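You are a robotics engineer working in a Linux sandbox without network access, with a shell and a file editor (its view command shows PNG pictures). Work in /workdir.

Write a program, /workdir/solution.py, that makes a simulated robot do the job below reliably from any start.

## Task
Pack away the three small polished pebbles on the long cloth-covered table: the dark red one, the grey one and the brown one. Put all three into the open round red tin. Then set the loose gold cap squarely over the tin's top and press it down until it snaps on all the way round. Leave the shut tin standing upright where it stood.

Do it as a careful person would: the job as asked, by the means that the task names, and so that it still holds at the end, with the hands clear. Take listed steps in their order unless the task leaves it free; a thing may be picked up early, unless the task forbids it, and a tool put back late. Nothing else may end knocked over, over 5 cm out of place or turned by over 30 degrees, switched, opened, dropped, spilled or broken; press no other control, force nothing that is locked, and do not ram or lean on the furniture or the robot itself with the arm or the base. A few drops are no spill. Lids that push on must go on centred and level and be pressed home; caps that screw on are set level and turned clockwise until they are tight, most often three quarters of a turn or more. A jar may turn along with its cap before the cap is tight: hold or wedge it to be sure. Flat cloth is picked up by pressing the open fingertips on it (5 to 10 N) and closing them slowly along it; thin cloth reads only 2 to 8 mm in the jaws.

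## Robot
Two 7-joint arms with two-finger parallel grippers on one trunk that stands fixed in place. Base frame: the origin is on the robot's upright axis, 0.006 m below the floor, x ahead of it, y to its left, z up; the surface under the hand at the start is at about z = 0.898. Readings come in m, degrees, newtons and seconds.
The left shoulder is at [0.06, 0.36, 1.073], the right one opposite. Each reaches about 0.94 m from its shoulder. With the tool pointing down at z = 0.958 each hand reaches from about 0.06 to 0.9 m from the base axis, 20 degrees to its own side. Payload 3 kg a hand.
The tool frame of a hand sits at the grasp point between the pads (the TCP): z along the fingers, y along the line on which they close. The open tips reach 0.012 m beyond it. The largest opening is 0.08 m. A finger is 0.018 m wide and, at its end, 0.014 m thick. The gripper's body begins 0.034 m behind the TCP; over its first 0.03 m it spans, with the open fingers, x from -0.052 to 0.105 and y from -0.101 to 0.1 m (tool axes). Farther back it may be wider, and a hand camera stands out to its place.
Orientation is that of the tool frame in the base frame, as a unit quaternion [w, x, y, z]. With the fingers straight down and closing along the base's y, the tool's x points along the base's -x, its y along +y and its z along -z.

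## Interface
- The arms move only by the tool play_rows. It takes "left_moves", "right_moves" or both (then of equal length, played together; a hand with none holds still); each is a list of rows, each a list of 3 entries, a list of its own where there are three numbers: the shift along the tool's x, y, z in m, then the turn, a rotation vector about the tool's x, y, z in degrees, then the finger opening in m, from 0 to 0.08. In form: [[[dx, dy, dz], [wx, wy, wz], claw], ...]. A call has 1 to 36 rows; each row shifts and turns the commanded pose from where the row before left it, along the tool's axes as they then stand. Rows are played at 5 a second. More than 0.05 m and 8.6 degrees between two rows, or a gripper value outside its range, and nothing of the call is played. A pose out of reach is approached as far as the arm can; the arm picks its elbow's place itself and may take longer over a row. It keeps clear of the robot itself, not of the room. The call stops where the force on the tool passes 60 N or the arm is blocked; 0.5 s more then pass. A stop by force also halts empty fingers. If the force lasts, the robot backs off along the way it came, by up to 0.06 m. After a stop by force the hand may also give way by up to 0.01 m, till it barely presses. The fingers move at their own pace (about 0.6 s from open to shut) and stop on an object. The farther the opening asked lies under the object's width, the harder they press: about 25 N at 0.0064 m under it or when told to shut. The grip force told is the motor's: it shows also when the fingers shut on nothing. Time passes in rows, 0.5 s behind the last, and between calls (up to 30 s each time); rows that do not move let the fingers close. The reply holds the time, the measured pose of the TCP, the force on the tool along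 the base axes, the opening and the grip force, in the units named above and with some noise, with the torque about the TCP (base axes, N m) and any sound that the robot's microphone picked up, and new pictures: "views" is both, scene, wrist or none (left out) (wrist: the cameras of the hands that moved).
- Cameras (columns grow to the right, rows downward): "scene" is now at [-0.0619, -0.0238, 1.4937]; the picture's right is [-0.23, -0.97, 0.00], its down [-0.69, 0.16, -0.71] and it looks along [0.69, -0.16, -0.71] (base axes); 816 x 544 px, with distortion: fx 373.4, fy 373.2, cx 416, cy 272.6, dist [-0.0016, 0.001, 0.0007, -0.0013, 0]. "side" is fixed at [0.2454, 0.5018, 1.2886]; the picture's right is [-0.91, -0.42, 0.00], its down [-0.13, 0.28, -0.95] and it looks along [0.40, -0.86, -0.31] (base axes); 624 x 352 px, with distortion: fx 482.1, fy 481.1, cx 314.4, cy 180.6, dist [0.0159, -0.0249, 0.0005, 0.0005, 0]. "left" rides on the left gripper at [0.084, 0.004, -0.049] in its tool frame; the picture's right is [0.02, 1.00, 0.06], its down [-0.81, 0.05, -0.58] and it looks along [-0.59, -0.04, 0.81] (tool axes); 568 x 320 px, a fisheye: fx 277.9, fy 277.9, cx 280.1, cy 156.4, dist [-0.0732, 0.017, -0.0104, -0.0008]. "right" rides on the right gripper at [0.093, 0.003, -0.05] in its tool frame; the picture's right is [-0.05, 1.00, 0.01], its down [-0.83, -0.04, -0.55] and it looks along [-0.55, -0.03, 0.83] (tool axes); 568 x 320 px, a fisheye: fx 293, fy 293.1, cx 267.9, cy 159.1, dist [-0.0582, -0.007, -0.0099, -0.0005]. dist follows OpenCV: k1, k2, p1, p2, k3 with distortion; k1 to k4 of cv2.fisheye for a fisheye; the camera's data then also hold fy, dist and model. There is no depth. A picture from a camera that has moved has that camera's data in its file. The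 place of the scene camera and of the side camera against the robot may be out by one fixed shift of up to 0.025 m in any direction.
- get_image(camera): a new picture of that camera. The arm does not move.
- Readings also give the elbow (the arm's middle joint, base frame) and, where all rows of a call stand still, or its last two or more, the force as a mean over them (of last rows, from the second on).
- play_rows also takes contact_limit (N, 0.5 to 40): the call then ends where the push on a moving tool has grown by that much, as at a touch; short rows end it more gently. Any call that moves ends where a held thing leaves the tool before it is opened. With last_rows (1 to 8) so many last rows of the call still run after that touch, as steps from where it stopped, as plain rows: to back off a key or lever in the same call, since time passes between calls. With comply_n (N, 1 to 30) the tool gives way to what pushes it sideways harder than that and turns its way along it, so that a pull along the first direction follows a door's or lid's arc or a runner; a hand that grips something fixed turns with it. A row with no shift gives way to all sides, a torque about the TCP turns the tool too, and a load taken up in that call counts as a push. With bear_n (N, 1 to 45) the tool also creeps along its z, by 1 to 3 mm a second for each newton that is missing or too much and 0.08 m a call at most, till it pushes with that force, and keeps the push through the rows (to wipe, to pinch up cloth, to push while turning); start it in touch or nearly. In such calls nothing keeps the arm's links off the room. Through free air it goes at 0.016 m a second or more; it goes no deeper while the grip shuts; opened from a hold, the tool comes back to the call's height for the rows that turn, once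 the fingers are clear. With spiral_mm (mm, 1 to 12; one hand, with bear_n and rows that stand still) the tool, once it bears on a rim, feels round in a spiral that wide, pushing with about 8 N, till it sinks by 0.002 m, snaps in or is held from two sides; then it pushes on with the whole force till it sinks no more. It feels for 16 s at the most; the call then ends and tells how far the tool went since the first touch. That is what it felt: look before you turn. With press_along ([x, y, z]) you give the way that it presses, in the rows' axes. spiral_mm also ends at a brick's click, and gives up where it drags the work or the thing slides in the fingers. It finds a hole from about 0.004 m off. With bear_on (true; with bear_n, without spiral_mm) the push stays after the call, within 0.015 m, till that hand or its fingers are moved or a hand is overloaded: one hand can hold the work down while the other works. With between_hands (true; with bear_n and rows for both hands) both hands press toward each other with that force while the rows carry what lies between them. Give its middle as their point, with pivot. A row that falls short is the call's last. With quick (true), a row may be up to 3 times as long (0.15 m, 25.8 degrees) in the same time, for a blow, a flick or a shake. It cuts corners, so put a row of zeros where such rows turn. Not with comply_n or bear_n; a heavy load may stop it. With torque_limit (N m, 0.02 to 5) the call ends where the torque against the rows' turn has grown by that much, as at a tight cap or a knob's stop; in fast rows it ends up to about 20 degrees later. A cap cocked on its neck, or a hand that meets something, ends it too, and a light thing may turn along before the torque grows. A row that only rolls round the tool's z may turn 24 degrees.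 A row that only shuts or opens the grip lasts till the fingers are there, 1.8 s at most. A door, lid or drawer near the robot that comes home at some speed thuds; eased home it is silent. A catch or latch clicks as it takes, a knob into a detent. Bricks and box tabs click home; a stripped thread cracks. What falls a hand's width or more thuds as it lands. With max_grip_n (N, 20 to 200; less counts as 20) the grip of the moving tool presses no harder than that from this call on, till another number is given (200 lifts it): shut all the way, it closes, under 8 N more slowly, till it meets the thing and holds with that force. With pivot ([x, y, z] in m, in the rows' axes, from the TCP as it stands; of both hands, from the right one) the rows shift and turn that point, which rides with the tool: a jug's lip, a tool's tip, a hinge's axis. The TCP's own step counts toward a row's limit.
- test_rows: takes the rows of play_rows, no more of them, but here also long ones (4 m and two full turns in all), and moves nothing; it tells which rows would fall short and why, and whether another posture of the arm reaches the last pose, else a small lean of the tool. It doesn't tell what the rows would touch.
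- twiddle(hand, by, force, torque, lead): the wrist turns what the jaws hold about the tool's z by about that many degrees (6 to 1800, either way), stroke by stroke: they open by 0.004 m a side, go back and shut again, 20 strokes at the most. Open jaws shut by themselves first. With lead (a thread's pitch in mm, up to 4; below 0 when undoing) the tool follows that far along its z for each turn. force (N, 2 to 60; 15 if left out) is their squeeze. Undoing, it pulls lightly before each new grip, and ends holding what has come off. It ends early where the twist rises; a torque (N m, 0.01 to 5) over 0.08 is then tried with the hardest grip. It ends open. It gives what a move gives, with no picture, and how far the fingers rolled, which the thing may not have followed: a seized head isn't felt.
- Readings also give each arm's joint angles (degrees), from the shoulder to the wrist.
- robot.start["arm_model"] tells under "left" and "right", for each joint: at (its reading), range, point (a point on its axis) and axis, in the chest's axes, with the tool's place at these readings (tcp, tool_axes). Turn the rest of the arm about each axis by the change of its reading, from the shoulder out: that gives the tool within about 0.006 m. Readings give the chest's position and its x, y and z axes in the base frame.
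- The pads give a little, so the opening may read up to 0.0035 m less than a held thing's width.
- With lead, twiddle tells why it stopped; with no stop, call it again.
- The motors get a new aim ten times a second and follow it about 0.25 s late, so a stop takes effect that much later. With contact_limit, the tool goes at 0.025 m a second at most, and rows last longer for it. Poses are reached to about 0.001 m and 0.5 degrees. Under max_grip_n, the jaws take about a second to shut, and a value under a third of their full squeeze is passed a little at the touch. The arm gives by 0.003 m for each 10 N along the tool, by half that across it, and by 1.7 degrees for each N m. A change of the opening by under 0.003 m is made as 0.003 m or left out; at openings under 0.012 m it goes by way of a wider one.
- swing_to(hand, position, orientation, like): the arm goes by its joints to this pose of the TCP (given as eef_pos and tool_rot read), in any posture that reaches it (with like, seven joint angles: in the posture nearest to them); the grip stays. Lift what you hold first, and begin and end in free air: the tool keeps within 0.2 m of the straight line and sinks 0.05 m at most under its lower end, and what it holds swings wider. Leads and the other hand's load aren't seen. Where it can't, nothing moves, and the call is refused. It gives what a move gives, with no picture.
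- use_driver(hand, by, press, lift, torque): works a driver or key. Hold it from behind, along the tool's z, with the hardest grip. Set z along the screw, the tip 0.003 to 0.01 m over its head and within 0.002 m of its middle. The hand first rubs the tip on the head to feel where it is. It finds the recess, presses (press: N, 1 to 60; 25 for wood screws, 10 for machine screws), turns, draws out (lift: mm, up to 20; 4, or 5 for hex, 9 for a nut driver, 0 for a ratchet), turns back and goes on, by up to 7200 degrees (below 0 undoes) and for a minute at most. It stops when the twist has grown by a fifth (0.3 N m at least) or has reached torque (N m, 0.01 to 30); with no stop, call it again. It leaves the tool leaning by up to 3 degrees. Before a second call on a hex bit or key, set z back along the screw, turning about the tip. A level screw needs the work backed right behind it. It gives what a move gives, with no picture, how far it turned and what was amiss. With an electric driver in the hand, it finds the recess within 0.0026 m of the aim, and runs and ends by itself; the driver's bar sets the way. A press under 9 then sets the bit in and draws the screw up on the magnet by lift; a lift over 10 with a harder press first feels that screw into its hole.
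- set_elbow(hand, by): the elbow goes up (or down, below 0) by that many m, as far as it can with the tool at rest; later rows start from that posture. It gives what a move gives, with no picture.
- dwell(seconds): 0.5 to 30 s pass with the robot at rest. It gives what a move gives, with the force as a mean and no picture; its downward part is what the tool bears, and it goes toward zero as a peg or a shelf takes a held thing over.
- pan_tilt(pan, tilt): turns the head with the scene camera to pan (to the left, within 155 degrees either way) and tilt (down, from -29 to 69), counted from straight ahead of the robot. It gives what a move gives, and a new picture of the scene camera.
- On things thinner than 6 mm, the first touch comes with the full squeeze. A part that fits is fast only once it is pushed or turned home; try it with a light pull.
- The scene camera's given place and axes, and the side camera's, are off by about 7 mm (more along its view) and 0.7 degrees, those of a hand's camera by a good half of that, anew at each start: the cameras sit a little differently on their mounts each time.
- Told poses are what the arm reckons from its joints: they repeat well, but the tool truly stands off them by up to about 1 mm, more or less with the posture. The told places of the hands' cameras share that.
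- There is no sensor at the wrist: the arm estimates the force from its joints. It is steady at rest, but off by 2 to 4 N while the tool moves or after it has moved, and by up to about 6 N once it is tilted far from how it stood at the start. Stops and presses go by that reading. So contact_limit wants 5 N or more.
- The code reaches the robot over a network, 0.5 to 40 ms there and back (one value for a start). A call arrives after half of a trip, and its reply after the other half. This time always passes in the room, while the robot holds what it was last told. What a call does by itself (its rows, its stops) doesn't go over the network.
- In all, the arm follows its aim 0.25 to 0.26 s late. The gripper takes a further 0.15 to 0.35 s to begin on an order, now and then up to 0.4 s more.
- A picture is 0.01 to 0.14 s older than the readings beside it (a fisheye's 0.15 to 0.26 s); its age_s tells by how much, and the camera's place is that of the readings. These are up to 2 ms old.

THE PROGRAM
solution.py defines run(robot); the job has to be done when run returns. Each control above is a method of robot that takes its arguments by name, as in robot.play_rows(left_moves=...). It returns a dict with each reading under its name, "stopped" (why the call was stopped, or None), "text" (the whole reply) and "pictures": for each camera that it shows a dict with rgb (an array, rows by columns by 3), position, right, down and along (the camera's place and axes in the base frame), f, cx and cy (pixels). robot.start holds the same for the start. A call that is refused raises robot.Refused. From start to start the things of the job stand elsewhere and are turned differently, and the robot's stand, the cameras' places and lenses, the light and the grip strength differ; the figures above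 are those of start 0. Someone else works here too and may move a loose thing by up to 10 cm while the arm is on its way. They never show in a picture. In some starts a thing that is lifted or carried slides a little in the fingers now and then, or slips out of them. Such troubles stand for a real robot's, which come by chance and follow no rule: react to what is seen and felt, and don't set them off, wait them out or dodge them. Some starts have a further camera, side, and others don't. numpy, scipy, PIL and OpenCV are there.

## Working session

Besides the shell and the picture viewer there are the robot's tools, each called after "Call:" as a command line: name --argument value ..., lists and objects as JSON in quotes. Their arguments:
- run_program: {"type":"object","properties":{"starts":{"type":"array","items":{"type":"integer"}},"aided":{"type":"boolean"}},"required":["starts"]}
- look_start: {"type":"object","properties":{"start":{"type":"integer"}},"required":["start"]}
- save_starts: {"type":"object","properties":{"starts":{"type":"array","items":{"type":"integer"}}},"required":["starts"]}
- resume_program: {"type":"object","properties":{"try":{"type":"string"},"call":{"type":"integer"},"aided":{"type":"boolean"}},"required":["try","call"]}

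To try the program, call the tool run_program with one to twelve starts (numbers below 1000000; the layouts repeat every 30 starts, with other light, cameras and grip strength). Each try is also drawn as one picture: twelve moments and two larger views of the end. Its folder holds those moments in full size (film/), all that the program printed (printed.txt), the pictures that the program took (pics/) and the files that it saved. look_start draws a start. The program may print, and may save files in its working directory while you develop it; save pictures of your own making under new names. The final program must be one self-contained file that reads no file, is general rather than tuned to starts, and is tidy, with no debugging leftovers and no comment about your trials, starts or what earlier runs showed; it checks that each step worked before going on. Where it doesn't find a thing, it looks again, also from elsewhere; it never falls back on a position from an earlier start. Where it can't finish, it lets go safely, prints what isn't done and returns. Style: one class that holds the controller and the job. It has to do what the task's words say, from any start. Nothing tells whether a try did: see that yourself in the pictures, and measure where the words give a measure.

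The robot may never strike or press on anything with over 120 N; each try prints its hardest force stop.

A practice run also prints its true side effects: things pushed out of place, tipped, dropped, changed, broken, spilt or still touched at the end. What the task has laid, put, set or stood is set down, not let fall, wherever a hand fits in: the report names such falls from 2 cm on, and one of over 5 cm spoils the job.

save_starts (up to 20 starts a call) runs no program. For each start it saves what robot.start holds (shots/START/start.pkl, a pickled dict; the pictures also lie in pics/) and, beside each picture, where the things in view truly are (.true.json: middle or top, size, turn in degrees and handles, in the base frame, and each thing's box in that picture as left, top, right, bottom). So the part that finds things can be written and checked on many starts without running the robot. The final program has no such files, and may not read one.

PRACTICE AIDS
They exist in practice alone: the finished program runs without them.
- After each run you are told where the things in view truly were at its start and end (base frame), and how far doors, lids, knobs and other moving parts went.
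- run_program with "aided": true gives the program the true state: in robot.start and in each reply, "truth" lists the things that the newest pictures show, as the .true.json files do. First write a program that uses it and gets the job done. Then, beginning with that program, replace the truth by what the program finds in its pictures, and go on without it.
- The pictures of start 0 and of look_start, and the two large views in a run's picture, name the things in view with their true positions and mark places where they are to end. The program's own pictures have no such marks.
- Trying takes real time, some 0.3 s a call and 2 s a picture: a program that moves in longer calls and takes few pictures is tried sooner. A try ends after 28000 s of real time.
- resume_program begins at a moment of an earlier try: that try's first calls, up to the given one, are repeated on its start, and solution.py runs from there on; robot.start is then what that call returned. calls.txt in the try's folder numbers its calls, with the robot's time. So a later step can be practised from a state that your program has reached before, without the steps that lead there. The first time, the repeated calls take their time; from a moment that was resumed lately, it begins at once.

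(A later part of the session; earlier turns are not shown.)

Call:
run_program --starts '[117,147,113,115,116,119,132,137,133,121,124,110]'

```text
start 117: the program ran to its end; ended at 365 s after 208 calls; force stops 0; side effects: none; picture: runs/025_start117/film.png
truly, at the start (base frame, m): garnet pebble middle [0.837, 0.01, 0.873], turned -4.0 degrees; tea tin middle [0.662, 0.02, 0.904], turned 75.0 degrees; quartz pebble middle [0.764, 0.171, 0.872], turned 89.0 degrees; jasper pebble middle [0.578, 0.034, 0.872], turned -22.0 degrees; lid middle [0.733, -0.095, 0.871], turned -4.0 degrees; sewing machine start button middle [0.758, -0.509, 1.021], slid to -0.0 (shut 0.0, open 0.003); sewing machine presser foot lever middle [0.779, -0.476, 0.978], slid to 0.0 (shut 0.0, open 0.013); stiff felt patch middle [0.571, -0.477, 0.865], turned 11.0 degrees; charging pad middle [0.846, -0.24, 0.87], turned 2.0 degrees
truly, at the end (base frame, m): garnet pebble middle [0.658, 0.034, 0.877], turned 15.0 degrees; tea tin middle [0.662, 0.021, 0.904], turned 75.0 degrees; quartz pebble middle [0.675, 0.022, 0.878], turned 91.0 degrees; jasper pebble middle [0.653, 0.012, 0.876], turned -22.0 degrees; stiff felt patch middle [0.571, -0.477, 0.865], turned 11.0 degrees; stiff felt patch middle [0.529, -0.6, 0.865], turned 55.0 degrees; sewing machine start button middle [0.758, -0.509, 1.021], slid to -0.0 (shut 0.0, open 0.003); key ring middle [0.694, 0.495, 0.898], turned -29.0 degrees
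truly, parts that move: sewing machine start button slides from 0 (shut) to 3 (open) mm: -0 at the start, -0 to -0 on the way, -0 at the end; sewing machine presser foot lever slides from 0 (shut) to 13 (open) mm: 0 at the start, 0 to 0 on the way, 0 at the end; large round bell turns from -14 (shut) to 14 (open) degrees: 0 at the start, 0 to 0 on the way, 0 at the end; sewing machine needle bar slides from 0 (shut) to 18 (open) mm: 0 at the start, 0 to 0 on the way, 0 at the end
The three pebbles are in the tin and its cap has snapped on.

start 147: the program ran to its end; ended at 352 s after 204 calls; force stops 0; side effects: none; picture: runs/025_start147/film.png
truly, at the start (base frame, m): garnet pebble middle [0.837, 0.009, 0.873], turned -4.0 degrees; tea tin middle [0.662, 0.02, 0.904], turned 75.0 degrees; quartz pebble middle [0.765, 0.172, 0.872], turned 90.0 degrees; jasper pebble middle [0.578, 0.034, 0.872], turned -23.0 degrees; sewing machine start button middle [0.758, -0.509, 1.021], slid to -0.0 (shut 0.0, open 0.003); sewing machine presser foot lever middle [0.779, -0.476, 0.978], slid to 0.0 (shut 0.0, open 0.013); lid middle [0.733, -0.095, 0.871], turned -4.0 degrees; wall switch craft lamp rocker middle [0.92, 0.401, 1.197], turned to 5.0 degrees (shut -5.0, open 5.0); stiff felt patch middle [0.571, -0.477, 0.865], turned 11.0 degrees; wall switch living lamp rocker middle [0.918, 0.431, 1.197], turned to 5.0 degrees (shut -5.0, open 5.0); sewing machine needle bar middle [0.79, -0.51, 0.979], slid to 0.0 (shut 0.0, open 0.018); floor heating thermostat plus button middle [0.913, 0.475, 1.168], slid to -0.0 (shut 0.0, open 0.003); key ring middle [0.694, 0.495, 0.898], turned -29.0 degrees
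truly, at the end (base frame, m): garnet pebble middle [0.646, 0.012, 0.877], turned -68.0 degrees; tea tin middle [0.66, 0.022, 0.904], turned 75.0 degrees; quartz pebble middle [0.668, 0.011, 0.88], turned 72.0 degrees; jasper pebble middle [0.666, 0.035, 0.877], turned 157.0 degrees; stiff felt patch middle [0.571, -0.477, 0.865], turned 11.0 degrees; stiff felt patch middle [0.529, -0.6, 0.865], turned 55.0 degrees; sewing machine start button middle [0.758, -0.509, 1.021], slid to -0.0 (shut 0.0, open 0.003); key ring middle [0.694, 0.495, 0.898], turned -29.0 degrees
truly, parts that move: sewing machine start button slides from 0 (shut) to 3 (open) mm: -0 at the start, -0 to -0 on the way, -0 at the end; sewing machine presser foot lever slides from 0 (shut) to 13 (open) mm: 0 at the start, 0 to 0 on the way, 0 at the end; wall switch craft lamp rocker turns from -5 (shut) to 5 (open) degrees: 5 at the start, 5 to 5 on the way, 5 at the end; wall switch living lamp rocker turns from -5 (shut) to 5 (open) degrees: 5 at the start, 5 to 5 on the way, 5 at the end; sewing machine needle bar slides from 0 (shut) to 18 (open) mm: 0 at the start, 0 to 0 on the way, 0 at the end; floor heating thermostat plus button slides from 0 (shut) to 3 (open) mm: -0 at the start, -0 to -0 on the way, -0 at the end; copper round bell turns from -14 (shut) to 14 (open) degrees: -0 at the start, -0 to -0 on the way, -0 at the end; floor heating thermostat minus button slides from 0 (shut) to 3 (open) mm: -0 at the start, -0 to -0 on the way, -0 at the end
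The three pebbles are in the tin and its cap has snapped on.

start 113: the program ran to its end; ended at 389 s after 215 calls; force stops 0; side effects: none; picture: runs/025_start113/film.png
truly, at the start (base frame, m): garnet pebble middle [0.556, -0.27, 0.921], turned 168.0 degrees; tea tin middle [0.725, 0.044, 0.955], turned -121.0 degrees; quartz pebble middle [0.691, 0.251, 0.92], turned 82.0 degrees; jasper pebble middle [0.552, 0.039, 0.921], turned -96.0 degrees; wall switch craft lamp rocker middle [0.951, 0.355, 1.262], turned to 5.0 degrees (shut -5.0, open 5.0); wall switch living lamp rocker middle [0.952, 0.386, 1.262], turned to 5.0 degrees (shut -5.0, open 5.0); key ring middle [0.689, 0.491, 0.946], turned -21.0 degrees; copper round bell middle [0.921, 0.472, 1.311], turned to -0.0 degrees (shut -14.0, open 14.0); floor heating thermostat plus button middle [0.951, 0.434, 1.232], slid to -0.0 (shut 0.0, open 0.003); book middle [0.718, 0.483, 0.939], turned -56.0 degrees; lid middle [0.712, -0.152, 0.92], turned -5.0 degrees; letter middle [0.808, 0.25, 0.912], its own corners [[0.739, 0.153, 0.912], [0.86, 0.143, 0.912], [0.877, 0.346, 0.912], [0.757, 0.357, 0.912]], 100% lying open; floor heating thermostat minus button middle [0.952, 0.459, 1.232], slid to -0.0 (shut 0.0, open 0.003); book middle [0.704, 0.503, 0.917], turned -53.0 degrees; floor heating thermostat power button middle [0.954, 0.484, 1.232], slid to -0.0 (shut 0.0, open 0.003); book middle [0.706, 0.526, 0.929], turned -49.0 degrees
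truly, at the end (base frame, m): garnet pebble middle [0.71, 0.041, 0.927], turned 71.0 degrees; tea tin middle [0.725, 0.045, 0.955], turned -119.0 degrees; quartz pebble middle [0.725, 0.061, 0.927], turned 160.0 degrees; jasper pebble middle [0.735, 0.038, 0.927], turned 9.0 degrees; stiff felt patch middle [0.437, -0.588, 0.913], turned 2.0 degrees; sewing machine presser foot lever middle [0.721, -0.551, 1.032], slid to 0.0 (shut 0.0, open 0.014); key ring middle [0.689, 0.491, 0.946], turned -21.0 degrees
truly, parts that move: wall switch craft lamp rocker turns from -5 (shut) to 5 (open) degrees: 5 at the start, 5 to 5 on the way, 5 at the end; wall switch living lamp rocker turns from -5 (shut) to 5 (open) degrees: 5 at the start, 5 to 5 on the way, 5 at the end; copper round bell turns from -14 (shut) to 14 (open) degrees: -0 at the start, -0 to -0 on the way, -0 at the end; floor heating thermostat plus button slides from 0 (shut) to 3 (open) mm: -0 at the start, -0 to -0 on the way, -0 at the end; floor heating thermostat minus button slides from 0 (shut) to 3 (open) mm: -0 at the start, -0 to -0 on the way, -0 at the end; floor heating thermostat power button slides from 0 (shut) to 3 (open) mm: -0 at the start, -0 to -0 on the way, -0 at the end; sewing machine start button slides from 0 (shut) to 3 (open) mm: -0 at the start, -0 to -0 on the way, -0 at the end; air conditioning thermostat minus button slides from 0 (shut) to 3 (open) mm: -0 at the start, -0 to -0 on the way, -0 at the end
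The three pebbles are in the tin and its cap has snapped on.

start 115: the program ran to its end; ended at 478 s after 261 calls; force stops 0; side effects: none; picture: runs/025_start115/film.png
truly, at the start (base frame, m): garnet pebble middle [0.693, -0.319, 0.921], turned -141.0 degrees; tea tin middle [0.685, 0.07, 0.952], turned 94.0 degrees; quartz pebble middle [0.847, 0.065, 0.919], turned 98.0 degrees; jasper pebble middle [0.707, -0.004, 0.92], turned 52.0 degrees; wall switch craft lamp rocker middle [0.978, 0.299, 1.258], turned to 5.0 degrees (shut -5.0, open 5.0); lid middle [0.741, -0.188, 0.919], turned -3.0 degrees; wall switch living lamp rocker middle [0.98, 0.33, 1.258], turned to 5.0 degrees (shut -5.0, open 5.0); copper round bell middle [0.951, 0.415, 1.306], turned to -0.0 degrees (shut -14.0, open 14.0); floor heating thermostat plus button middle [0.98, 0.377, 1.228], slid to -0.0 (shut 0.0, open 0.003); floor heating thermostat minus button middle [0.981, 0.402, 1.228], slid to -0.0 (shut 0.0, open 0.003); key ring middle [0.751, 0.48, 0.946], turned -26.0 degrees; letter middle [0.836, 0.197, 0.911], its own corners [[0.766, 0.103, 0.911], [0.885, 0.091, 0.911], [0.905, 0.292, 0.911], [0.786, 0.304, 0.911]], 100% lying open; floor heating thermostat power button middle [0.983, 0.427, 1.228], slid to -0.0 (shut 0.0, open 0.003); book middle [0.777, 0.471, 0.939], turned -61.0 degrees
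truly, at the end (base frame, m): garnet pebble middle [0.684, 0.088, 0.924], turned 169.0 degrees; tea tin middle [0.685, 0.07, 0.952], turned 94.0 degrees; quartz pebble middle [0.673, 0.065, 0.924], turned 93.0 degrees; jasper pebble middle [0.697, 0.063, 0.925], turned 90.0 degrees; stiff felt patch middle [0.473, -0.593, 0.913], turned 41.0 degrees
truly, parts that move: wall switch craft lamp rocker turns from -5 (shut) to 5 (open) degrees: 5 at the start, 5 to 5 on the way, 5 at the end; wall switch living lamp rocker turns from -5 (shut) to 5 (open) degrees: 5 at the start, 5 to 5 on the way, 5 at the end; copper round bell turns from -14 (shut) to 14 (open) degrees: -0 at the start, -0 to -0 on the way, -0 at the end; floor heating thermostat plus button slides from 0 (shut) to 3 (open) mm: -0 at the start, -0 to -0 on the way, -0 at the end; floor heating thermostat minus button slides from 0 (shut) to 3 (open) mm: -0 at the start, -0 to -0 on the way, -0 at the end; floor heating thermostat power button slides from 0 (shut) to 3 (open) mm: -0 at the start, -0 to -0 on the way, -0 at the end; sewing machine presser foot lever slides from 0 (shut) to 14 (open) mm: 0 at the start, 0 to 0 on the way, 0 at the end; sewing machine start button slides from 0 (shut) to 3 (open) mm: -0 at the start, -0 to -0 on the way, -0 at the end
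Setback: the grey pebble slipped out of the fingers
The three pebbles are in the tin and its cap has snapped on.

start 116: the program ran to its end; ended at 359 s after 202 calls; force stops 0; side effects: none; picture: runs/025_start116/film.png
truly, at the start (base frame, m): garnet pebble middle [0.481, -0.09, 1.007], turned 10.0 degrees; tea tin middle [0.708, -0.068, 1.04], turned -177.0 degrees; quartz pebble middle [0.538, 0.204, 1.006], turned 174.0 degrees; jasper pebble middle [0.512, 0.076, 1.006], turned 153.0 degrees; lid middle [0.68, -0.288, 1.005], turned -5.0 degrees; charging pad middle [0.76, -0.47, 1.004], turned -6.0 degrees
truly, at the end (base frame, m): garnet pebble middle [0.723, -0.059, 1.011], turned 114.0 degrees; tea tin middle [0.707, -0.069, 1.04], turned -176.0 degrees; quartz pebble middle [0.708, -0.083, 1.018], turned 179.0 degrees; jasper pebble middle [0.697, -0.059, 1.012], turned -161.0 degrees; book middle [0.688, 0.45, 1.017], turned 22.0 degrees; key ring middle [0.726, 0.422, 1.037], turned 50.0 degrees
truly, parts that move: sewing machine presser foot lever slides from 0 (shut) to 15 (open) mm: 0 at the start, 0 to 0 on the way, 0 at the end
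The three pebbles are in the tin and its cap has snapped on.

start 119: the program ran to its end; ended at 355 s after 206 calls; force stops 0; side effects: none; picture: runs/025_start119/film.png
truly, at the start (base frame, m): garnet pebble middle [0.578, -0.088, 0.894], turned 15.0 degrees; tea tin middle [0.695, 0.076, 0.921], turned 15.0 degrees; quartz pebble middle [0.606, 0.281, 0.893], turned -5.0 degrees; jasper pebble middle [0.478, 0.085, 0.893], turned -102.0 degrees; wall switch living lamp rocker middle [0.823, 0.445, 1.223], turned to 5.0 degrees (shut -5.0, open 5.0); floor heating thermostat plus button middle [0.815, 0.49, 1.193], slid to -0.0 (shut 0.0, open 0.003); lid middle [0.674, -0.094, 0.892], turned 0.0 degrees; charging pad middle [0.791, -0.237, 0.892], turned 6.0 degrees; charging pad plug middle [0.906, -0.366, 1.007], turned -84.0 degrees; key ring middle [0.549, 0.505, 0.92], turned -14.0 degrees; book middle [0.576, 0.502, 0.913], turned -49.0 degrees; sewing machine presser foot lever middle [0.739, -0.479, 1.001], slid to 0.0 (shut 0.0, open 0.014); letter middle [0.706, 0.294, 0.886], its own corners [[0.655, 0.193, 0.885], [0.771, 0.2, 0.885], [0.758, 0.396, 0.885], [0.642, 0.388, 0.885]], 100% lying open; air conditioning thermostat minus button middle [0.804, 0.604, 1.183], slid to -0.0 (shut 0.0, open 0.003); sewing machine start button middle [0.719, -0.514, 1.044], slid to -0.0 (shut 0.0, open 0.003); large round bell middle [0.77, 0.641, 1.277], turned to 0.0 degrees (shut -14.0, open 14.0)
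truly, at the end (base frame, m): garnet pebble middle [0.684, 0.07, 0.894], turned -96.0 degrees; tea tin middle [0.696, 0.077, 0.921], turned 18.0 degrees; quartz pebble middle [0.703, 0.064, 0.898], turned 29.0 degrees; jasper pebble middle [0.702, 0.086, 0.898], turned 138.0 degrees; key ring middle [0.549, 0.505, 0.92], turned -14.0 degrees; stiff felt patch middle [0.531, -0.497, 0.887], turned 44.0 degrees; book middle [0.576, 0.502, 0.913], turned -49.0 degrees; book middle [0.561, 0.521, 0.891], turned -46.0 degrees; book middle [0.559, 0.542, 0.903], turned -42.0 degrees; sewing machine presser foot lever middle [0.739, -0.479, 1.001], slid to 0.0 (shut 0.0, open 0.014); stiff felt patch middle [0.469, -0.651, 0.887], turned -18.0 degrees; letter middle [0.706, 0.294, 0.886], its own corners [[0.655, 0.193, 0.885], [0.771, 0.2, 0.885], [0.758, 0.396, 0.885], [0.642, 0.388, 0.885]], 100% lying open
truly, parts that move: wall switch living lamp rocker turns from -5 (shut) to 5 (open) degrees: 5 at the start, 5 to 5 on the way, 5 at the end; floor heating thermostat plus button slides from 0 (shut) to 3 (open) mm: -0 at the start, -0 to -0 on the way, -0 at the end; sewing machine presser foot lever slides from 0 (shut) to 14 (open) mm: 0 at the start, 0 to 0 on the way, 0 at the end; air conditioning thermostat minus button slides from 0 (shut) to 3 (open) mm: -0 at the start, -0 to -0 on the way, -0 at the end; sewing machine start button slides from 0 (shut) to 3 (open) mm: -0 at the start, -0 to -0 on the way, -0 at the end; large round bell turns from -14 (shut) to 14 (open) degrees: 0 at the start, 0 to 0 on the way, 0 at the end; air conditioning thermostat power button slides from 0 (shut) to 3 (open) mm: -0 at the start, -0 to -0 on the way, -0 at the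 end; sewing machine needle bar slides from 0 (shut) to 19 (open) mm: 0 at the start, 0 to 0 on the way, 0 at the end
The three pebbles are in the tin and its cap has snapped on.

start 132: the program ran to its end; ended at 385 s after 213 calls; force stops 0; side effects: none; picture: runs/025_start132/film.png
truly, at the start (base frame, m): garnet pebble middle [0.582, -0.222, 1.03], turned 54.0 degrees; tea tin middle [0.667, 0.068, 1.067], turned -95.0 degrees; quartz pebble middle [0.757, 0.243, 1.029], turned 113.0 degrees; jasper pebble middle [0.726, 0.401, 1.029], turned 128.0 degrees; lid middle [0.748, -0.165, 1.029], turned 0.0 degrees
truly, at the end (base frame, m): garnet pebble middle [0.663, 0.053, 1.031], turned 50.0 degrees; tea tin middle [0.668, 0.067, 1.067], turned -95.0 degrees; quartz pebble middle [0.654, 0.072, 1.034], turned 57.0 degrees; jasper pebble middle [0.683, 0.068, 1.037], turned 134.0 degrees; stiff felt patch middle [0.505, -0.632, 1.022], turned 2.0 degrees; lid middle [0.668, 0.067, 1.108], turned 56.0 degrees
truly, parts that move: wall switch craft lamp rocker turns from -5 (shut) to 5 (open) degrees: 5 at the start, 5 to 5 on the way, 5 at the end; sewing machine presser foot lever slides from 0 (shut) to 16 (open) mm: 0 at the start, 0 to 0 on the way, 0 at the end; sewing machine start button slides from 0 (shut) to 3 (open) mm: -0 at the start, -0 to -0 on the way, -0 at the end; sewing machine needle bar slides from 0 (shut) to 21 (open) mm: 0 at the start, 0 to 0 on the way, 0 at the end
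The three pebbles are in the tin and its cap has snapped on.

start 137: the program ran to its end; ended at 352 s after 204 calls; force stops 0; side effects: none; picture: runs/025_start137/film.png
truly, at the start (base frame, m): garnet pebble middle [0.594, -0.115, 0.986], turned -45.0 degrees; tea tin middle [0.552, 0.253, 1.019], turned 90.0 degrees; quartz pebble middle [0.801, 0.198, 0.985], turned 89.0 degrees; jasper pebble middle [0.468, 0.296, 0.985], turned -155.0 degrees; lid middle [0.738, -0.086, 0.984], turned 12.0 degrees; key ring middle [0.599, 0.584, 1.013], turned 9.0 degrees; book middle [0.628, 0.592, 1.005], turned -26.0 degrees; letter middle [0.746, 0.354, 0.976], its own corners [[0.689, 0.24, 0.976], [0.819, 0.25, 0.976], [0.802, 0.469, 0.976], [0.672, 0.459, 0.976]], 100% lying open; copper round bell middle [0.828, 0.609, 1.405], turned to -0.0 degrees (shut -14.0, open 14.0); book middle [0.601, 0.604, 0.982], turned -23.0 degrees; book middle [0.591, 0.626, 0.994], turned -19.0 degrees
truly, at the end (base frame, m): garnet pebble middle [0.562, 0.257, 1.0], turned -129.0 degrees; tea tin middle [0.55, 0.253, 1.019], turned 91.0 degrees; quartz pebble middle [0.547, 0.268, 0.989], turned -162.0 degrees; jasper pebble middle [0.543, 0.24, 0.989], turned 156.0 degrees; lid middle [0.55, 0.253, 1.058], turned 101.0 degrees; key ring middle [0.599, 0.584, 1.013], turned 9.0 degrees; stiff felt patch middle [0.59, -0.563, 0.978], turned 42.0 degrees; book middle [0.628, 0.592, 1.005], turned -26.0 degrees
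truly, parts that move: copper round bell turns from -14 (shut) to 14 (open) degrees: -0 at the start, -0 to -0 on the way, -0 at the end; sewing machine presser foot lever slides from 0 (shut) to 15 (open) mm: 0 at the start, 0 to 0 on the way, 0 at the end; sewing machine start button slides from 0 (shut) to 3 (open) mm: -0 at the start, -0 to -0 on the way, -0 at the end; sewing machine needle bar slides from 0 (shut) to 21 (open) mm: 0 at the start, 0 to 0 on the way, 0 at the end
The three pebbles are in the tin and its cap has snapped on.

start 133: the program ran to its end; ended at 392 s after 212 calls; force stops 0; side effects: none; picture: runs/025_start133/film.png
truly, at the start (base frame, m): garnet pebble middle [0.673, -0.382, 1.02], turned 126.0 degrees; tea tin middle [0.774, -0.024, 1.053], turned -79.0 degrees; quartz pebble middle [0.628, -0.11, 1.019], turned 29.0 degrees; jasper pebble middle [0.678, -0.017, 1.019], turned 39.0 degrees
truly, at the end (base frame, m): garnet pebble middle [0.754, -0.02, 1.025], turned 108.0 degrees; tea tin middle [0.772, -0.023, 1.053], turned -79.0 degrees; quartz pebble middle [0.772, -0.035, 1.024], turned -71.0 degrees; jasper pebble middle [0.782, -0.013, 1.024], turned 161.0 degrees; key ring middle [0.712, 0.458, 1.049], turned -20.0 degrees
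truly, parts that move: wall switch craft lamp rocker turns from -5 (shut) to 5 (open) degrees: 5 at the start, 5 to 5 on the way, 5 at the end; wall switch living lamp rocker turns from -5 (shut) to 5 (open) degrees: 5 at the start, 5 to 5 on the way, 5 at the end; floor heating thermostat plus button slides from 0 (shut) to 3 (open) mm: -0 at the start, -0 to -0 on the way, -0 at the end; copper round bell turns from -14 (shut) to 14 (open) degrees: -0 at the start, -0 to -0 on the way, -0 at the end; floor heating thermostat minus button slides from 0 (shut) to 3 (open) mm: -0 at the start, -0 to -0 on the way, -0 at the end; floor heating thermostat power button slides from 0 (shut) to 3 (open) mm: -0 at the start, -0 to -0 on the way, -0 at the end; sewing machine presser foot lever slides from 0 (shut) to 15 (open) mm: 0 at the start, 0 to 0 on the way, 0 at the end; sewing machine start button slides from 0 (shut) to 3 (open) mm: -0 at the start, -0 to -0 on the way, -0 at the end
The three pebbles are in the tin and its cap has snapped on.

start 121: the program ran to its end; ended at 390 s after 218 calls; force stops 0; side effects: none; picture: runs/025_start121/film.png
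truly, at the start (base frame, m): garnet pebble middle [0.612, -0.133, 1.012], turned 19.0 degrees; tea tin middle [0.689, 0.013, 1.05], turned 29.0 degrees; quartz pebble middle [0.452, -0.252, 1.011], turned -84.0 degrees; jasper pebble middle [0.53, 0.184, 1.012], turned -68.0 degrees; key ring middle [0.669, 0.443, 1.044], turned 53.0 degrees; wall switch craft lamp rocker middle [0.929, 0.287, 1.387], turned to 5.0 degrees (shut -5.0, open 5.0); letter middle [0.771, 0.174, 1.003], its own corners [[0.693, 0.07, 1.003], [0.826, 0.056, 1.003], [0.849, 0.279, 1.003], [0.716, 0.293, 1.003]], 100% lying open; wall switch living lamp rocker middle [0.932, 0.321, 1.387], turned to 5.0 degrees (shut -5.0, open 5.0); book middle [0.631, 0.468, 1.024], turned 25.0 degrees; book middle [0.685, 0.471, 1.036], turned 18.0 degrees; book middle [0.655, 0.462, 1.009], turned 21.0 degrees; lid middle [0.68, -0.27, 1.012], turned -9.0 degrees; wrapped bundle middle [0.891, 0.207, 1.021], turned -9.0 degrees; diary middle [0.859, 0.408, 1.015], turned 156.0 degrees
truly, at the end (base frame, m): garnet pebble middle [0.676, 0.027, 1.017], turned -157.0 degrees; tea tin middle [0.69, 0.014, 1.05], turned 30.0 degrees; quartz pebble middle [0.685, 0.001, 1.016], turned 150.0 degrees; jasper pebble middle [0.704, 0.017, 1.017], turned 121.0 degrees; book middle [0.631, 0.468, 1.024], turned 25.0 degrees; key ring middle [0.669, 0.443, 1.044], turned 53.0 degrees; book middle [0.655, 0.462, 1.009], turned 21.0 degrees; book middle [0.685, 0.471, 1.036], turned 18.0 degrees
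truly, parts that move: wall switch craft lamp rocker turns from -5 (shut) to 5 (open) degrees: 5 at the start, 5 to 5 on the way, 5 at the end; wall switch living lamp rocker turns from -5 (shut) to 5 (open) degrees: 5 at the start, 5 to 5 on the way, 5 at the end; air conditioning thermostat power button slides from 0 (shut) to 3 (open) mm: -0 at the start, -0 to -0 on the way, -0 at the end; sewing machine presser foot lever slides from 0 (shut) to 15 (open) mm: 0 at the start, 0 to 0 on the way, 0 at the end; sewing machine start button slides from 0 (shut) to 3 (open) mm: -0 at the start, -0 to -0 on the way, -0 at the end
The three pebbles are in the tin and its cap has snapped on.

start 124: the program ran to its end; ended at 369 s after 206 calls; force stops 0; side effects: none; picture: runs/025_start124/film.png
truly, at the start (base frame, m): garnet pebble middle [0.636, -0.2, 0.898], turned -25.0 degrees; tea tin middle [0.675, 0.175, 0.926], turned -112.0 degrees; quartz pebble middle [0.534, 0.365, 0.897], turned -35.0 degrees; jasper pebble middle [0.593, 0.384, 0.897], turned -64.0 degrees; key ring middle [0.611, 0.564, 0.924], turned -22.0 degrees; book middle [0.64, 0.556, 0.917], turned -57.0 degrees; wall switch craft lamp rocker middle [0.849, 0.474, 1.233], turned to 5.0 degrees (shut -5.0, open 5.0); book middle [0.627, 0.578, 0.894], turned -54.0 degrees; book middle [0.628, 0.6, 0.906], turned -50.0 degrees; wall switch living lamp rocker middle [0.846, 0.504, 1.233], turned to 5.0 degrees (shut -5.0, open 5.0); floor heating thermostat plus button middle [0.838, 0.55, 1.203], slid to -0.0 (shut 0.0, open 0.003); floor heating thermostat minus button middle [0.836, 0.575, 1.203], slid to -0.0 (shut 0.0, open 0.003); letter middle [0.727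, 0.35, 0.889], its own corners [[0.674, 0.247, 0.889], [0.793, 0.255, 0.889], [0.78, 0.454, 0.889], [0.661, 0.446, 0.889]], 100% lying open; lid middle [0.698, -0.051, 0.896], turned 4.0 degrees; floor heating thermostat power button middle [0.833, 0.599, 1.203], slid to -0.0 (shut 0.0, open 0.003); air conditioning thermostat plus button middle [0.829, 0.642, 1.193], slid to -0.0 (shut 0.0, open 0.003)
truly, at the end (base frame, m): garnet pebble middle [0.693, 0.168, 0.906], turned -87.0 degrees; tea tin middle [0.676, 0.173, 0.926], turned -115.0 degrees; quartz pebble middle [0.675, 0.183, 0.901], turned -15.0 degrees; jasper pebble middle [0.674, 0.161, 0.901], turned -162.0 degrees; stiff felt patch middle [0.587, -0.465, 0.891], turned 61.0 degrees; lid middle [0.676, 0.173, 0.958], turned 2.0 degrees; sewing machine start button middle [0.74, -0.474, 1.051], slid to -0.0 (shut 0.0, open 0.003); key ring middle [0.611, 0.564, 0.924], turned -22.0 degrees; stiff felt patch middle [0.548, -0.601, 0.891], turned 12.0 degrees; sewing machine presser foot lever middle [0.76, -0.439, 1.007], slid to 0.0 (shut 0.0, open 0.014); book middle [0.64, 0.556, 0.917], turned -57.0 degrees
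truly, parts that move: wall switch craft lamp rocker turns from -5 (shut) to 5 (open) degrees: 5 at the start, 5 to 5 on the way, 5 at the end; wall switch living lamp rocker turns from -5 (shut) to 5 (open) degrees: 5 at the start, 5 to 5 on the way, 5 at the end; floor heating thermostat plus button slides from 0 (shut) to 3 (open) mm: -0 at the start, -0 to -0 on the way, -0 at the end; floor heating thermostat minus button slides from 0 (shut) to 3 (open) mm: -0 at the start, -0 to -0 on the way, -0 at the end; floor heating thermostat power button slides from 0 (shut) to 3 (open) mm: -0 at the start, -0 to -0 on the way, -0 at the end; air conditioning thermostat plus button slides from 0 (shut) to 3 (open) mm: -0 at the start, -0 to -0 on the way, -0 at the end; sewing machine start button slides from 0 (shut) to 3 (open) mm: -0 at the start, -0 to -0 on the way, -0 at the end; sewing machine presser foot lever slides from 0 (shut) to 14 (open) mm: 0 at the start, 0 to 0 on the way, 0 at the end
The three pebbles are in the tin and its cap has snapped on.

start 110: the program ran to its end; ended at 360 s after 203 calls; force stops 0; side effects: none; picture: runs/025_start110/film.png
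truly, at the start (base frame, m): garnet pebble middle [0.555, 0.11, 1.005], turned 78.0 degrees; tea tin middle [0.621, -0.258, 1.035], turned -28.0 degrees; quartz pebble middle [0.7, 0.091, 1.004], turned -114.0 degrees; jasper pebble middle [0.597, -0.027, 1.004], turned -104.0 degrees; lid middle [0.698, -0.168, 1.002], turned -5.0 degrees
truly, at the end (base frame, m): garnet pebble middle [0.616, -0.258, 1.029], turned 113.0 degrees; tea tin middle [0.623, -0.259, 1.035], turned -27.0 degrees; quartz pebble middle [0.637, -0.256, 1.014], turned -62.0 degrees; jasper pebble middle [0.612, -0.259, 1.008], turned -98.0 degrees; lid middle [0.623, -0.259, 1.071], turned -5.0 degrees; stiff felt patch middle [0.495, -0.615, 0.997], turned -17.0 degrees; key ring middle [0.663, 0.537, 1.034], turned 13.0 degrees
truly, parts that move: sewing machine presser foot lever slides from 0 (shut) to 15 (open) mm: 0 at the start, 0 to 0 on the way, 0 at the end; sewing machine needle bar slides from 0 (shut) to 21 (open) mm: 0 at the start, 0 to 0 on the way, 0 at the end
The three pebbles are in the tin and its cap has snapped on.
```

```bash
cd /workdir && cmp dev/main.py solution.py && cat dev/ends.py && ./py dev/ends.py '025*'; ls runs/025_start115 runs/025_start115/film; cat runs/025_start115/printed.txt
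```

```text
import sys, glob, pickle, numpy as np, cv2
ims = []
for pat in sys.argv[1:]:
    for d in sorted(glob.glob('/workdir/runs/' + pat)):
        f = sorted(glob.glob(d + '/pics/*.png'))[-1]
        im = cv2.resize(cv2.imread(f), (426, 240)); cv2.putText(im, d.split('/')[-1], (5, 16), 0, 0.55, (255, 255, 255), 1); ims.append(im)
while len(ims) % 3: ims.append(ims[0] * 0)
cv2.imwrite('/tmp/m.png', np.vstack([np.hstack(ims[i:i + 3]) for i in range(0, len(ims), 3)]))
runs/025_start115:
calls.txt
film
film.png
pics
printed.txt
solution.py

runs/025_start115/film:
00_0s.png
01_24s.png
02_46s.png
03_86s.png
04_110s.png
05_132s.png
06_173s.png
07_206s.png
08_272s.png
09_339s.png
10_407s.png
11_478s.png
Setback: the grey pebble slipped out of the fingers
The three pebbles are in the tin and its cap has snapped on.
```

```bash
cd /workdir && sed -n 760,1127p solution.py
```

```text
        """Notes the pebbles on the table: those still wanted, and any that went beside the tin."""
        found = self.rank_pebbles(views)
        self.pebbles = []
        for kind, count in self.PEBBLES.items():
            alike = [p for p in found if p.kind == kind and p.score > 0.55 - 0.04 * min(self.vain_searches, 3)][:count]
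            self.pebbles += [p for rank, p in enumerate(alike)
                             if rank < self.wanted[kind] or p.score > 0.62 and self.apart(p.top, self.tin.top) < 0.3]

    # ---- Looking about

    def survey(self, shift=0.0):
        """Views of the table from several sides, by both hands."""
        views = []
        for hand in sorted(self.SIDES, key=lambda h: h != self.hand):
            self.park()
            self.use(hand)
            self.grip(self.OPEN)
            side = self.SIDES[hand]
            for x, y, z, yaw, pitch in self.SURVEY:
                self.move(self.within_reach((x - shift, side * y, self.table + z, side * yaw, pitch)), 0.04)
                views.append(self.look())
        return views

    def look_around(self):
        """Three views of the surroundings of the hand."""
        views, middle = [], self.at_height(self.pose(), self.travel_height() + 0.02)
        for shift in (0.08, 0, -0.08):
            pose = middle + (*(shift * self.axes(middle)[:2, 0]), 0, 0, 0)
            pose[:2] -= self.wall[:2] * max(0, (pose - middle)[:2] @ self.wall[:2] - self.room_to_wall(middle))
            self.travel(self.within_reach(pose))
            views.append(self.look())
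        return views

    def room_to_wall(self, pose):
        return max(0, self.wall[2] - pose[:2] @ self.wall[:2] - 0.15)

    @staticmethod
    def apart(first, second):
        return np.linalg.norm(first[:2] - second[:2])

    def refind(self, thing, views):
        """Brings a thing's place up to date from a view or two; False if they do not show it near the old one."""
        if thing is self.tin:
            guess = self.spot_round("tin", views, self.around(thing.top, 0.2), thing.radius, thing.height, thing.top[2])
            found = guess and self.fit_round(guess, views) or self.fit_round(thing, views)
        elif thing is self.cap:
            found = self.find_cap(views, self.around(thing.top, 0.2))
        else:
            found = next((p for p in self.find_pebbles(views, self.around(thing.top, 0.08))
                          if p.kind == thing.kind and self.apart(p.top, thing.top) < 0.012), None)
        if found:
            vars(thing).update(vars(found))
        return bool(found)

    def still_there(self, thing):
        """Looks whether a thing is where it was; the tin and the cap are looked for nearby if they are not."""
        before = thing.top
        found = self.refind(thing, [self.look()])
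        if not found and thing.kind in ("tin", "cap"):
            found = self.refind(thing, self.look_around())
        if not found:
            self.missed.append(before)
            raise RuntimeError(f"the {self.NAMES[thing.kind]} is no longer to be seen where it was")
        return self.apart(thing.top, before) < 0.012

    def get_bearings(self):
        """Finds the table, calibrates the cameras on it and finds the things."""
        height = min(place[2] for place, _ in self.aim.values())
        views = []
        for x, y, pitch in ((0.46, 0.22, -12), (0.38, 0.34, 0)):
            for self.hand, side in sorted(self.SIDES.items(), key=lambda item: item[1] * self.aim[item[0]][0][1]):
                self.move((x, side * y, height, 0, pitch), 0.04)
                views.append(self.look())
        self.hand = None
        self.balance(views)
        self.table = self.sweep_table(views, height - np.arange(0.12, 0.6, 0.008))
        views = self.survey()
        self.balance(views)
        self.calibrate(views, (0.003, 0.0025, 0.0015))
        self.take_stock(views)
        self.feel_table()
        self.calibrate(views, (0.0025, 0.0015, 0.0012))
        self.tin = self.cap = None
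        self.take_stock(views)

    def take_stock(self, views):
        """Finds everything anew in the views of a survey."""
        self.map_table(views)
        self.cap = self.tin and self.find_cap(views, self.FIELD)
        if self.cap_seated():
            self.tin.top[:2] = self.cap.top[:2]
        elif not self.cap_on_tin():
            tin = self.find_tin(views)
            if not tin:
                raise RuntimeError("the tin was not found")
            self.tin = tin
            self.cap = self.cap or self.find_cap(views, self.FIELD)
            self.list_pebbles(views)
        cells = self.grid(self.FIELD, self.CELL, 0)[..., :2]
        for thing in self.things():
            self.relief[np.linalg.norm(cells - thing.top[:2], axis=-1) < thing.radius + thing.height] = 0

    def cap_on_tin(self):
        return bool(self.cap) and self.cap.top[2] > self.tin.top[2] - 0.01

    # ---- Taking and putting

    def approach(self, thing):
        """Brings a hand over a thing as it lies now; gives the rest of the plan for taking it."""
        for _ in range(4):
            hand, pose, opening, reaches_tin = self.plan_grasp(thing)
            self.use(hand)
            self.grip(self.OPEN)
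            self.travel(pose)
            if self.still_there(thing):
                return pose, opening, reaches_tin
        raise RuntimeError(f"the {self.NAMES[thing.kind]} does not stay where it is seen")

    def take(self, thing):
        """Picks a thing up; False if the hand that got at it cannot bring it to the tin.

        A pebble is taken gently and with the fingertips down at the cloth, lest it be squeezed out of the jaws.
        """
        name, is_cap = self.NAMES[thing.kind], thing is self.cap
        pose, opening, reaches_tin = self.approach(thing)
        lift = np.array([0, 0, 0.035, 0, 0])
        pose[:2] = thing.top[:2]
        self.travel(pose)
        self.grip(opening)
        if not self.creep(pose + lift):
            self.fail(pose, f"the hand was stopped on its way down to the {name}")
        if not self.refind(thing, [self.look()]) or self.apart(thing.top, pose) > 0.012:
            self.fail(pose, f"the {name} is not to be seen under the hand")
        pose[:2] = thing.top[:2]
        self.creep(pose + 0.7 * lift)
        self.settle(pose + 0.7 * lift)
        if not self.creep(pose if is_cap else pose - (0, 0, 0.008, 0, 0), 0.002):
            if self.pose()[2] > pose[2] + 0.002:
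                self.fail(pose, f"a finger came down on something at the {name}")
            self.move(self.pose() + (0, 0, 0.0005, 0, 0))
        self.grip(0, max_grip_n=200 if is_cap else 20)
        if self.width() < (2 * thing.radius - 0.007 if is_cap else 0.011):
            self.missed.append(thing.top)
            self.fail(pose, f"the jaws did not get the {name}")
        place, axes = self.measured(self.hand)
        self.held, self.hold = thing, np.array([thing.top - place, thing.up]) @ axes * (1, 0, 1)
        self.move(self.pose() + lift, 0.008)
        self.rise()
        return reaches_tin

    def bringing(self, pose, top):
        """The pose, shifted so that the middle of the held thing's top comes to a point."""
        return self.placed(pose, top - self.axes(pose) @ self.hold[0])

    def upright_pitch(self):
        """The pitch at which the held thing is level."""
        return np.degrees(np.arctan2(-self.hold[1, 0], -self.hold[1, 2]))

    def put_aside(self):
        """Sets the held thing down on bare cloth, where both hands get at it."""
        thing, spot = self.held, self.free_spot()
        top = spot + thing.height * self.UP
        pose = self.bringing(self.best_pose([self.hand], spot, self.OPEN, pitch=self.upright_pitch())[1], top)
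        self.travel(pose)
        if self.creep(pose + (0, 0, 0.012, 0, 0)):
            self.creep(pose - (0, 0, 0.006, 0, 0), 0.002)
        self.let_go(0.02)
        thing.top, thing.up = top, self.UP
        self.rise()

    def fetch(self, thing):
        """Gets a thing into a hand that reaches the tin, by way of the table if need be."""
        if not self.take(thing):
            self.put_aside()
            self.take(thing)

    # ---- The pebbles

    def pack(self, pebble):
        """Lets a pebble go just over the middle of the tin's mouth, as the hand does not fit into the tin."""
        self.fetch(pebble)
        for _ in range(4):
            opening = self.width() + 0.008
            pose = self.best_pose([self.hand], self.tin.top + 0.006 * self.UP, opening, (self.tin,))[1]
            self.travel(pose)
            if not self.still_there(self.tin):
                continue
            middle = self.hold[0] - self.hold[1] * pebble.height / 2
            pose[:2] = (self.tin.top - self.axes(pose) @ middle)[:2]
            self.travel(pose)
            rim = self.creep(pose) and self.fit_round(self.tin, [self.look()])
            if rim and self.apart(rim.top, self.tin.top) < 0.004:
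                self.let_go(0.008)
                self.play(self.rest(3))
                self.grip(0)
                if self.width() > 0.008:
                    self.grip(self.width() + 0.012)
                self.pebbles = [other for other in self.pebbles if other is not pebble]
                self.wanted[pebble.kind] = max(0, self.wanted[pebble.kind] - 1)
                self.rise()
                return
            self.failed.append((self.hand, pose))
        raise RuntimeError("the pebble could not be brought into the tin's mouth")

    # ---- The cap

    def sight(self):
        """Measures where the held cap is and how it sits in the jaws; False if it is not seen there."""
        place, axes = self.measured(self.hand)
        self.cap.top, self.cap.up = place + axes @ self.hold[0], axes @ self.hold[1]
        seen = self.fit_round(self.cap, [self.look()], 0.002, 0.0001, 0.05, (0.01, 0.005, 0.0025, 0.0012, 0.0012))
        if seen:
            self.cap.top, self.cap.up = seen.top, seen.up
            self.hold = np.array([seen.top - place, seen.up]) @ axes
        return bool(seen)

    def slip_over(self, level):
        """From above, brings the cap over the rim, on which it would stand at the level pose; True if it is borne.

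        One edge dips beside the rim first and is drawn against it, which centres the two; then the cap is levelled.
        """
        cap = self.cap
        way = max((-1, 1), key=lambda way: min(self.links(self.hand, level + (0, 0, 0, 0, 12 * way))[1], 0.05))
        side = way * self.axes(level * (1, 1, 1, 1, 0))[:, 0]
        edge = self.hold[0] + (cap.radius * side - cap.height * self.UP) @ self.axes(level)

        def dipped(tilt, beside, depth):
            pose = level + (0, 0, 0, 0, way * tilt)
            shift = (self.axes(level) - self.axes(pose)) @ edge + beside * side - depth * self.UP
            return self.placed(pose, level[:3] + shift)

        if not self.move(dipped(12, 0.007, -0.02), 0.005) or not self.creep(dipped(12, 0.007, -0.004)):
            return False
        self.settle(dipped(12, 0.007, -0.004))
        dip = 0.1 * cap.radius
        for stage in ((12, 0.007, dip), (12, -0.003, dip), (6, -0.003, dip), (0, -0.003, dip), (0, 0, 1.5 * dip)):
            if not self.creep(dipped(*stage), 0.001, 8):
                return False
        return not self.creep(dipped(0, 0, cap.height + 0.003), 0.001)

    def set_cap(self):
        """Fetches the cap and lets it go only once it is seen to lie level on the tin."""
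        self.fetch(self.cap)
        cap, tin = self.cap, self.tin
        for _ in range(4):
            pose = self.best_pose([self.hand], tin.top - 0.01 * self.UP, self.OPEN, (tin,), self.upright_pitch())[1]
            self.travel(pose)
            if not self.still_there(tin):
                continue
            self.travel(pose)
            if not self.sight():
                raise RuntimeError("the cap does not sit in the jaws as it was taken")
            pose[4] = self.upright_pitch()
            borne = self.slip_over(self.bringing(pose, tin.top + cap.height * self.UP))
            self.sight()
            if borne and self.cap_seated() or self.snapped:
                self.let_go(0.012)
                self.move(self.pose() + (0, 0, 0.025, 0, 0), 0.005)
                return
            self.failed.append((self.hand, pose))
        raise RuntimeError("the cap does not go over the tin's rim")

    def cap_seated(self):
        """Whether the cap, as last seen, lies level and low on the tin."""
        return (self.cap_on_tin() and self.cap.top[2] - self.tin.top[2] < 0.62 * self.cap.height
                and self.cap.up[2] > np.cos(np.radians(6)))

    def press_cap(self):
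        """Presses on the cap's middle, harder step by step, until it snaps; False if it does not lie fit for that."""
        hand, pose = self.best_pose(self.SIDES, self.cap.top, 0, (self.tin, self.cap))
        self.use(hand)
        self.travel(pose)
        self.grip(self.OPEN)
        self.still_there(self.cap)
        if not self.cap_seated():
            return False
        tip = self.axes(pose) @ (np.sign(pose[4]) * self.FINGER / 2, 0, self.TIP)
        pose = self.placed(pose, self.cap.top - tip)
        self.travel(pose)
        self.grip(0)
        if not self.creep(pose + (0, 0, 0.006, 0, 0)) or self.creep(pose - (0, 0, 0.01, 0, 0), 0.0012):
            self.fail(pose, "the cap's top was not felt where it was seen")
        self.play(self.rest(3))
        touch, idle = self.pose(), self.force()
        for _ in range(16):
            push = self.force() - idle
            if push[2] > (25 if self.snapped else self.HARDEST_PRESS):
                break
            relief = push[:2] / 6000 + 0.5 * (touch[:2] - self.measured(hand)[0][:2])
            if not self.move(self.pose() + (*relief, -0.0025, 0, 0), 0.0015, pressing=True):
                break
        self.move(touch, 0.004, pressing=True)
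        self.move(touch + (0, 0, 0.02, 0, 0), 0.01)
        if not self.snapped:
            self.fail(pose, "the cap did not snap on")
        return True

    def shut(self):
        """Sets the cap on, presses it home and looks at it once more."""
        for _ in range(4):
            if self.cap_on_tin() and self.press_cap() or self.snapped:
                self.rise()
                self.grip(self.OPEN)
                self.still_there(self.cap)
                return
            self.set_cap()

    # ---- The job

    def recover(self):
        """Leaves the working hand empty and above everything."""
        if self.hand:
            if self.held:
                self.put_aside()
            elif self.width() > self.claw[self.hand] + 0.003:
                self.let_go(0.015)
            self.rise()
        return True

    def advance(self, count):
        """Looks at how things stand and does what is to be done next; True once it sees the job done."""
        if self.table_felt:
            self.take_stock(self.survey(0.03 * (count % 3)))
        else:
            self.get_bearings()
        if self.snapped:
            return self.cap_seated()
        if self.pebbles:
            for pebble in sorted(self.pebbles, key=lambda pebble: self.apart(pebble.top, self.tin.top)):
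                self.pack(pebble)
        elif any(self.wanted.values()):
            self.vain_searches += 1
            if self.vain_searches >= 3:
                self.wanted = {kind: max(0, n - self.lost_by_tin.count(kind)) for kind, n in self.wanted.items()}
                self.lost_by_tin = []
            raise RuntimeError("not all of the pebbles were found")
        elif not self.cap:
            raise RuntimeError("the cap was not found")
        else:
            self.shut()
        return self.snapped and self.cap_seated()

    def attempt(self, step, *arguments):
        """What a step returns, or False if it did not work."""
        try:
            return step(*arguments)
        except (RuntimeError, ValueError, IndexError, cv2.error, self.robot.Refused) as setback:
            print("Setback:", setback)
            self.setbacks.append(str(setback))
            self.aim = {hand: self.measured(hand) for hand in self.SIDES}
            return False

    def work(self):
        done = False
        for count in range(self.ROUNDS):
            done = self.attempt(self.recover) and self.attempt(self.advance, count)
            if done or any(self.setbacks.count(setback) >= self.REPEATS for setback in self.setbacks):
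                break
        if self.attempt(self.recover):
            self.attempt(self.park)
        if done:
            print("The three pebbles are in the tin and its cap has snapped on.")
        else:
            print(f"Not done: the tin is not seen to be shut; pebbles left out: {sum(self.wanted.values())}.")


def run(robot):
    PebblePacker(robot).work()
```

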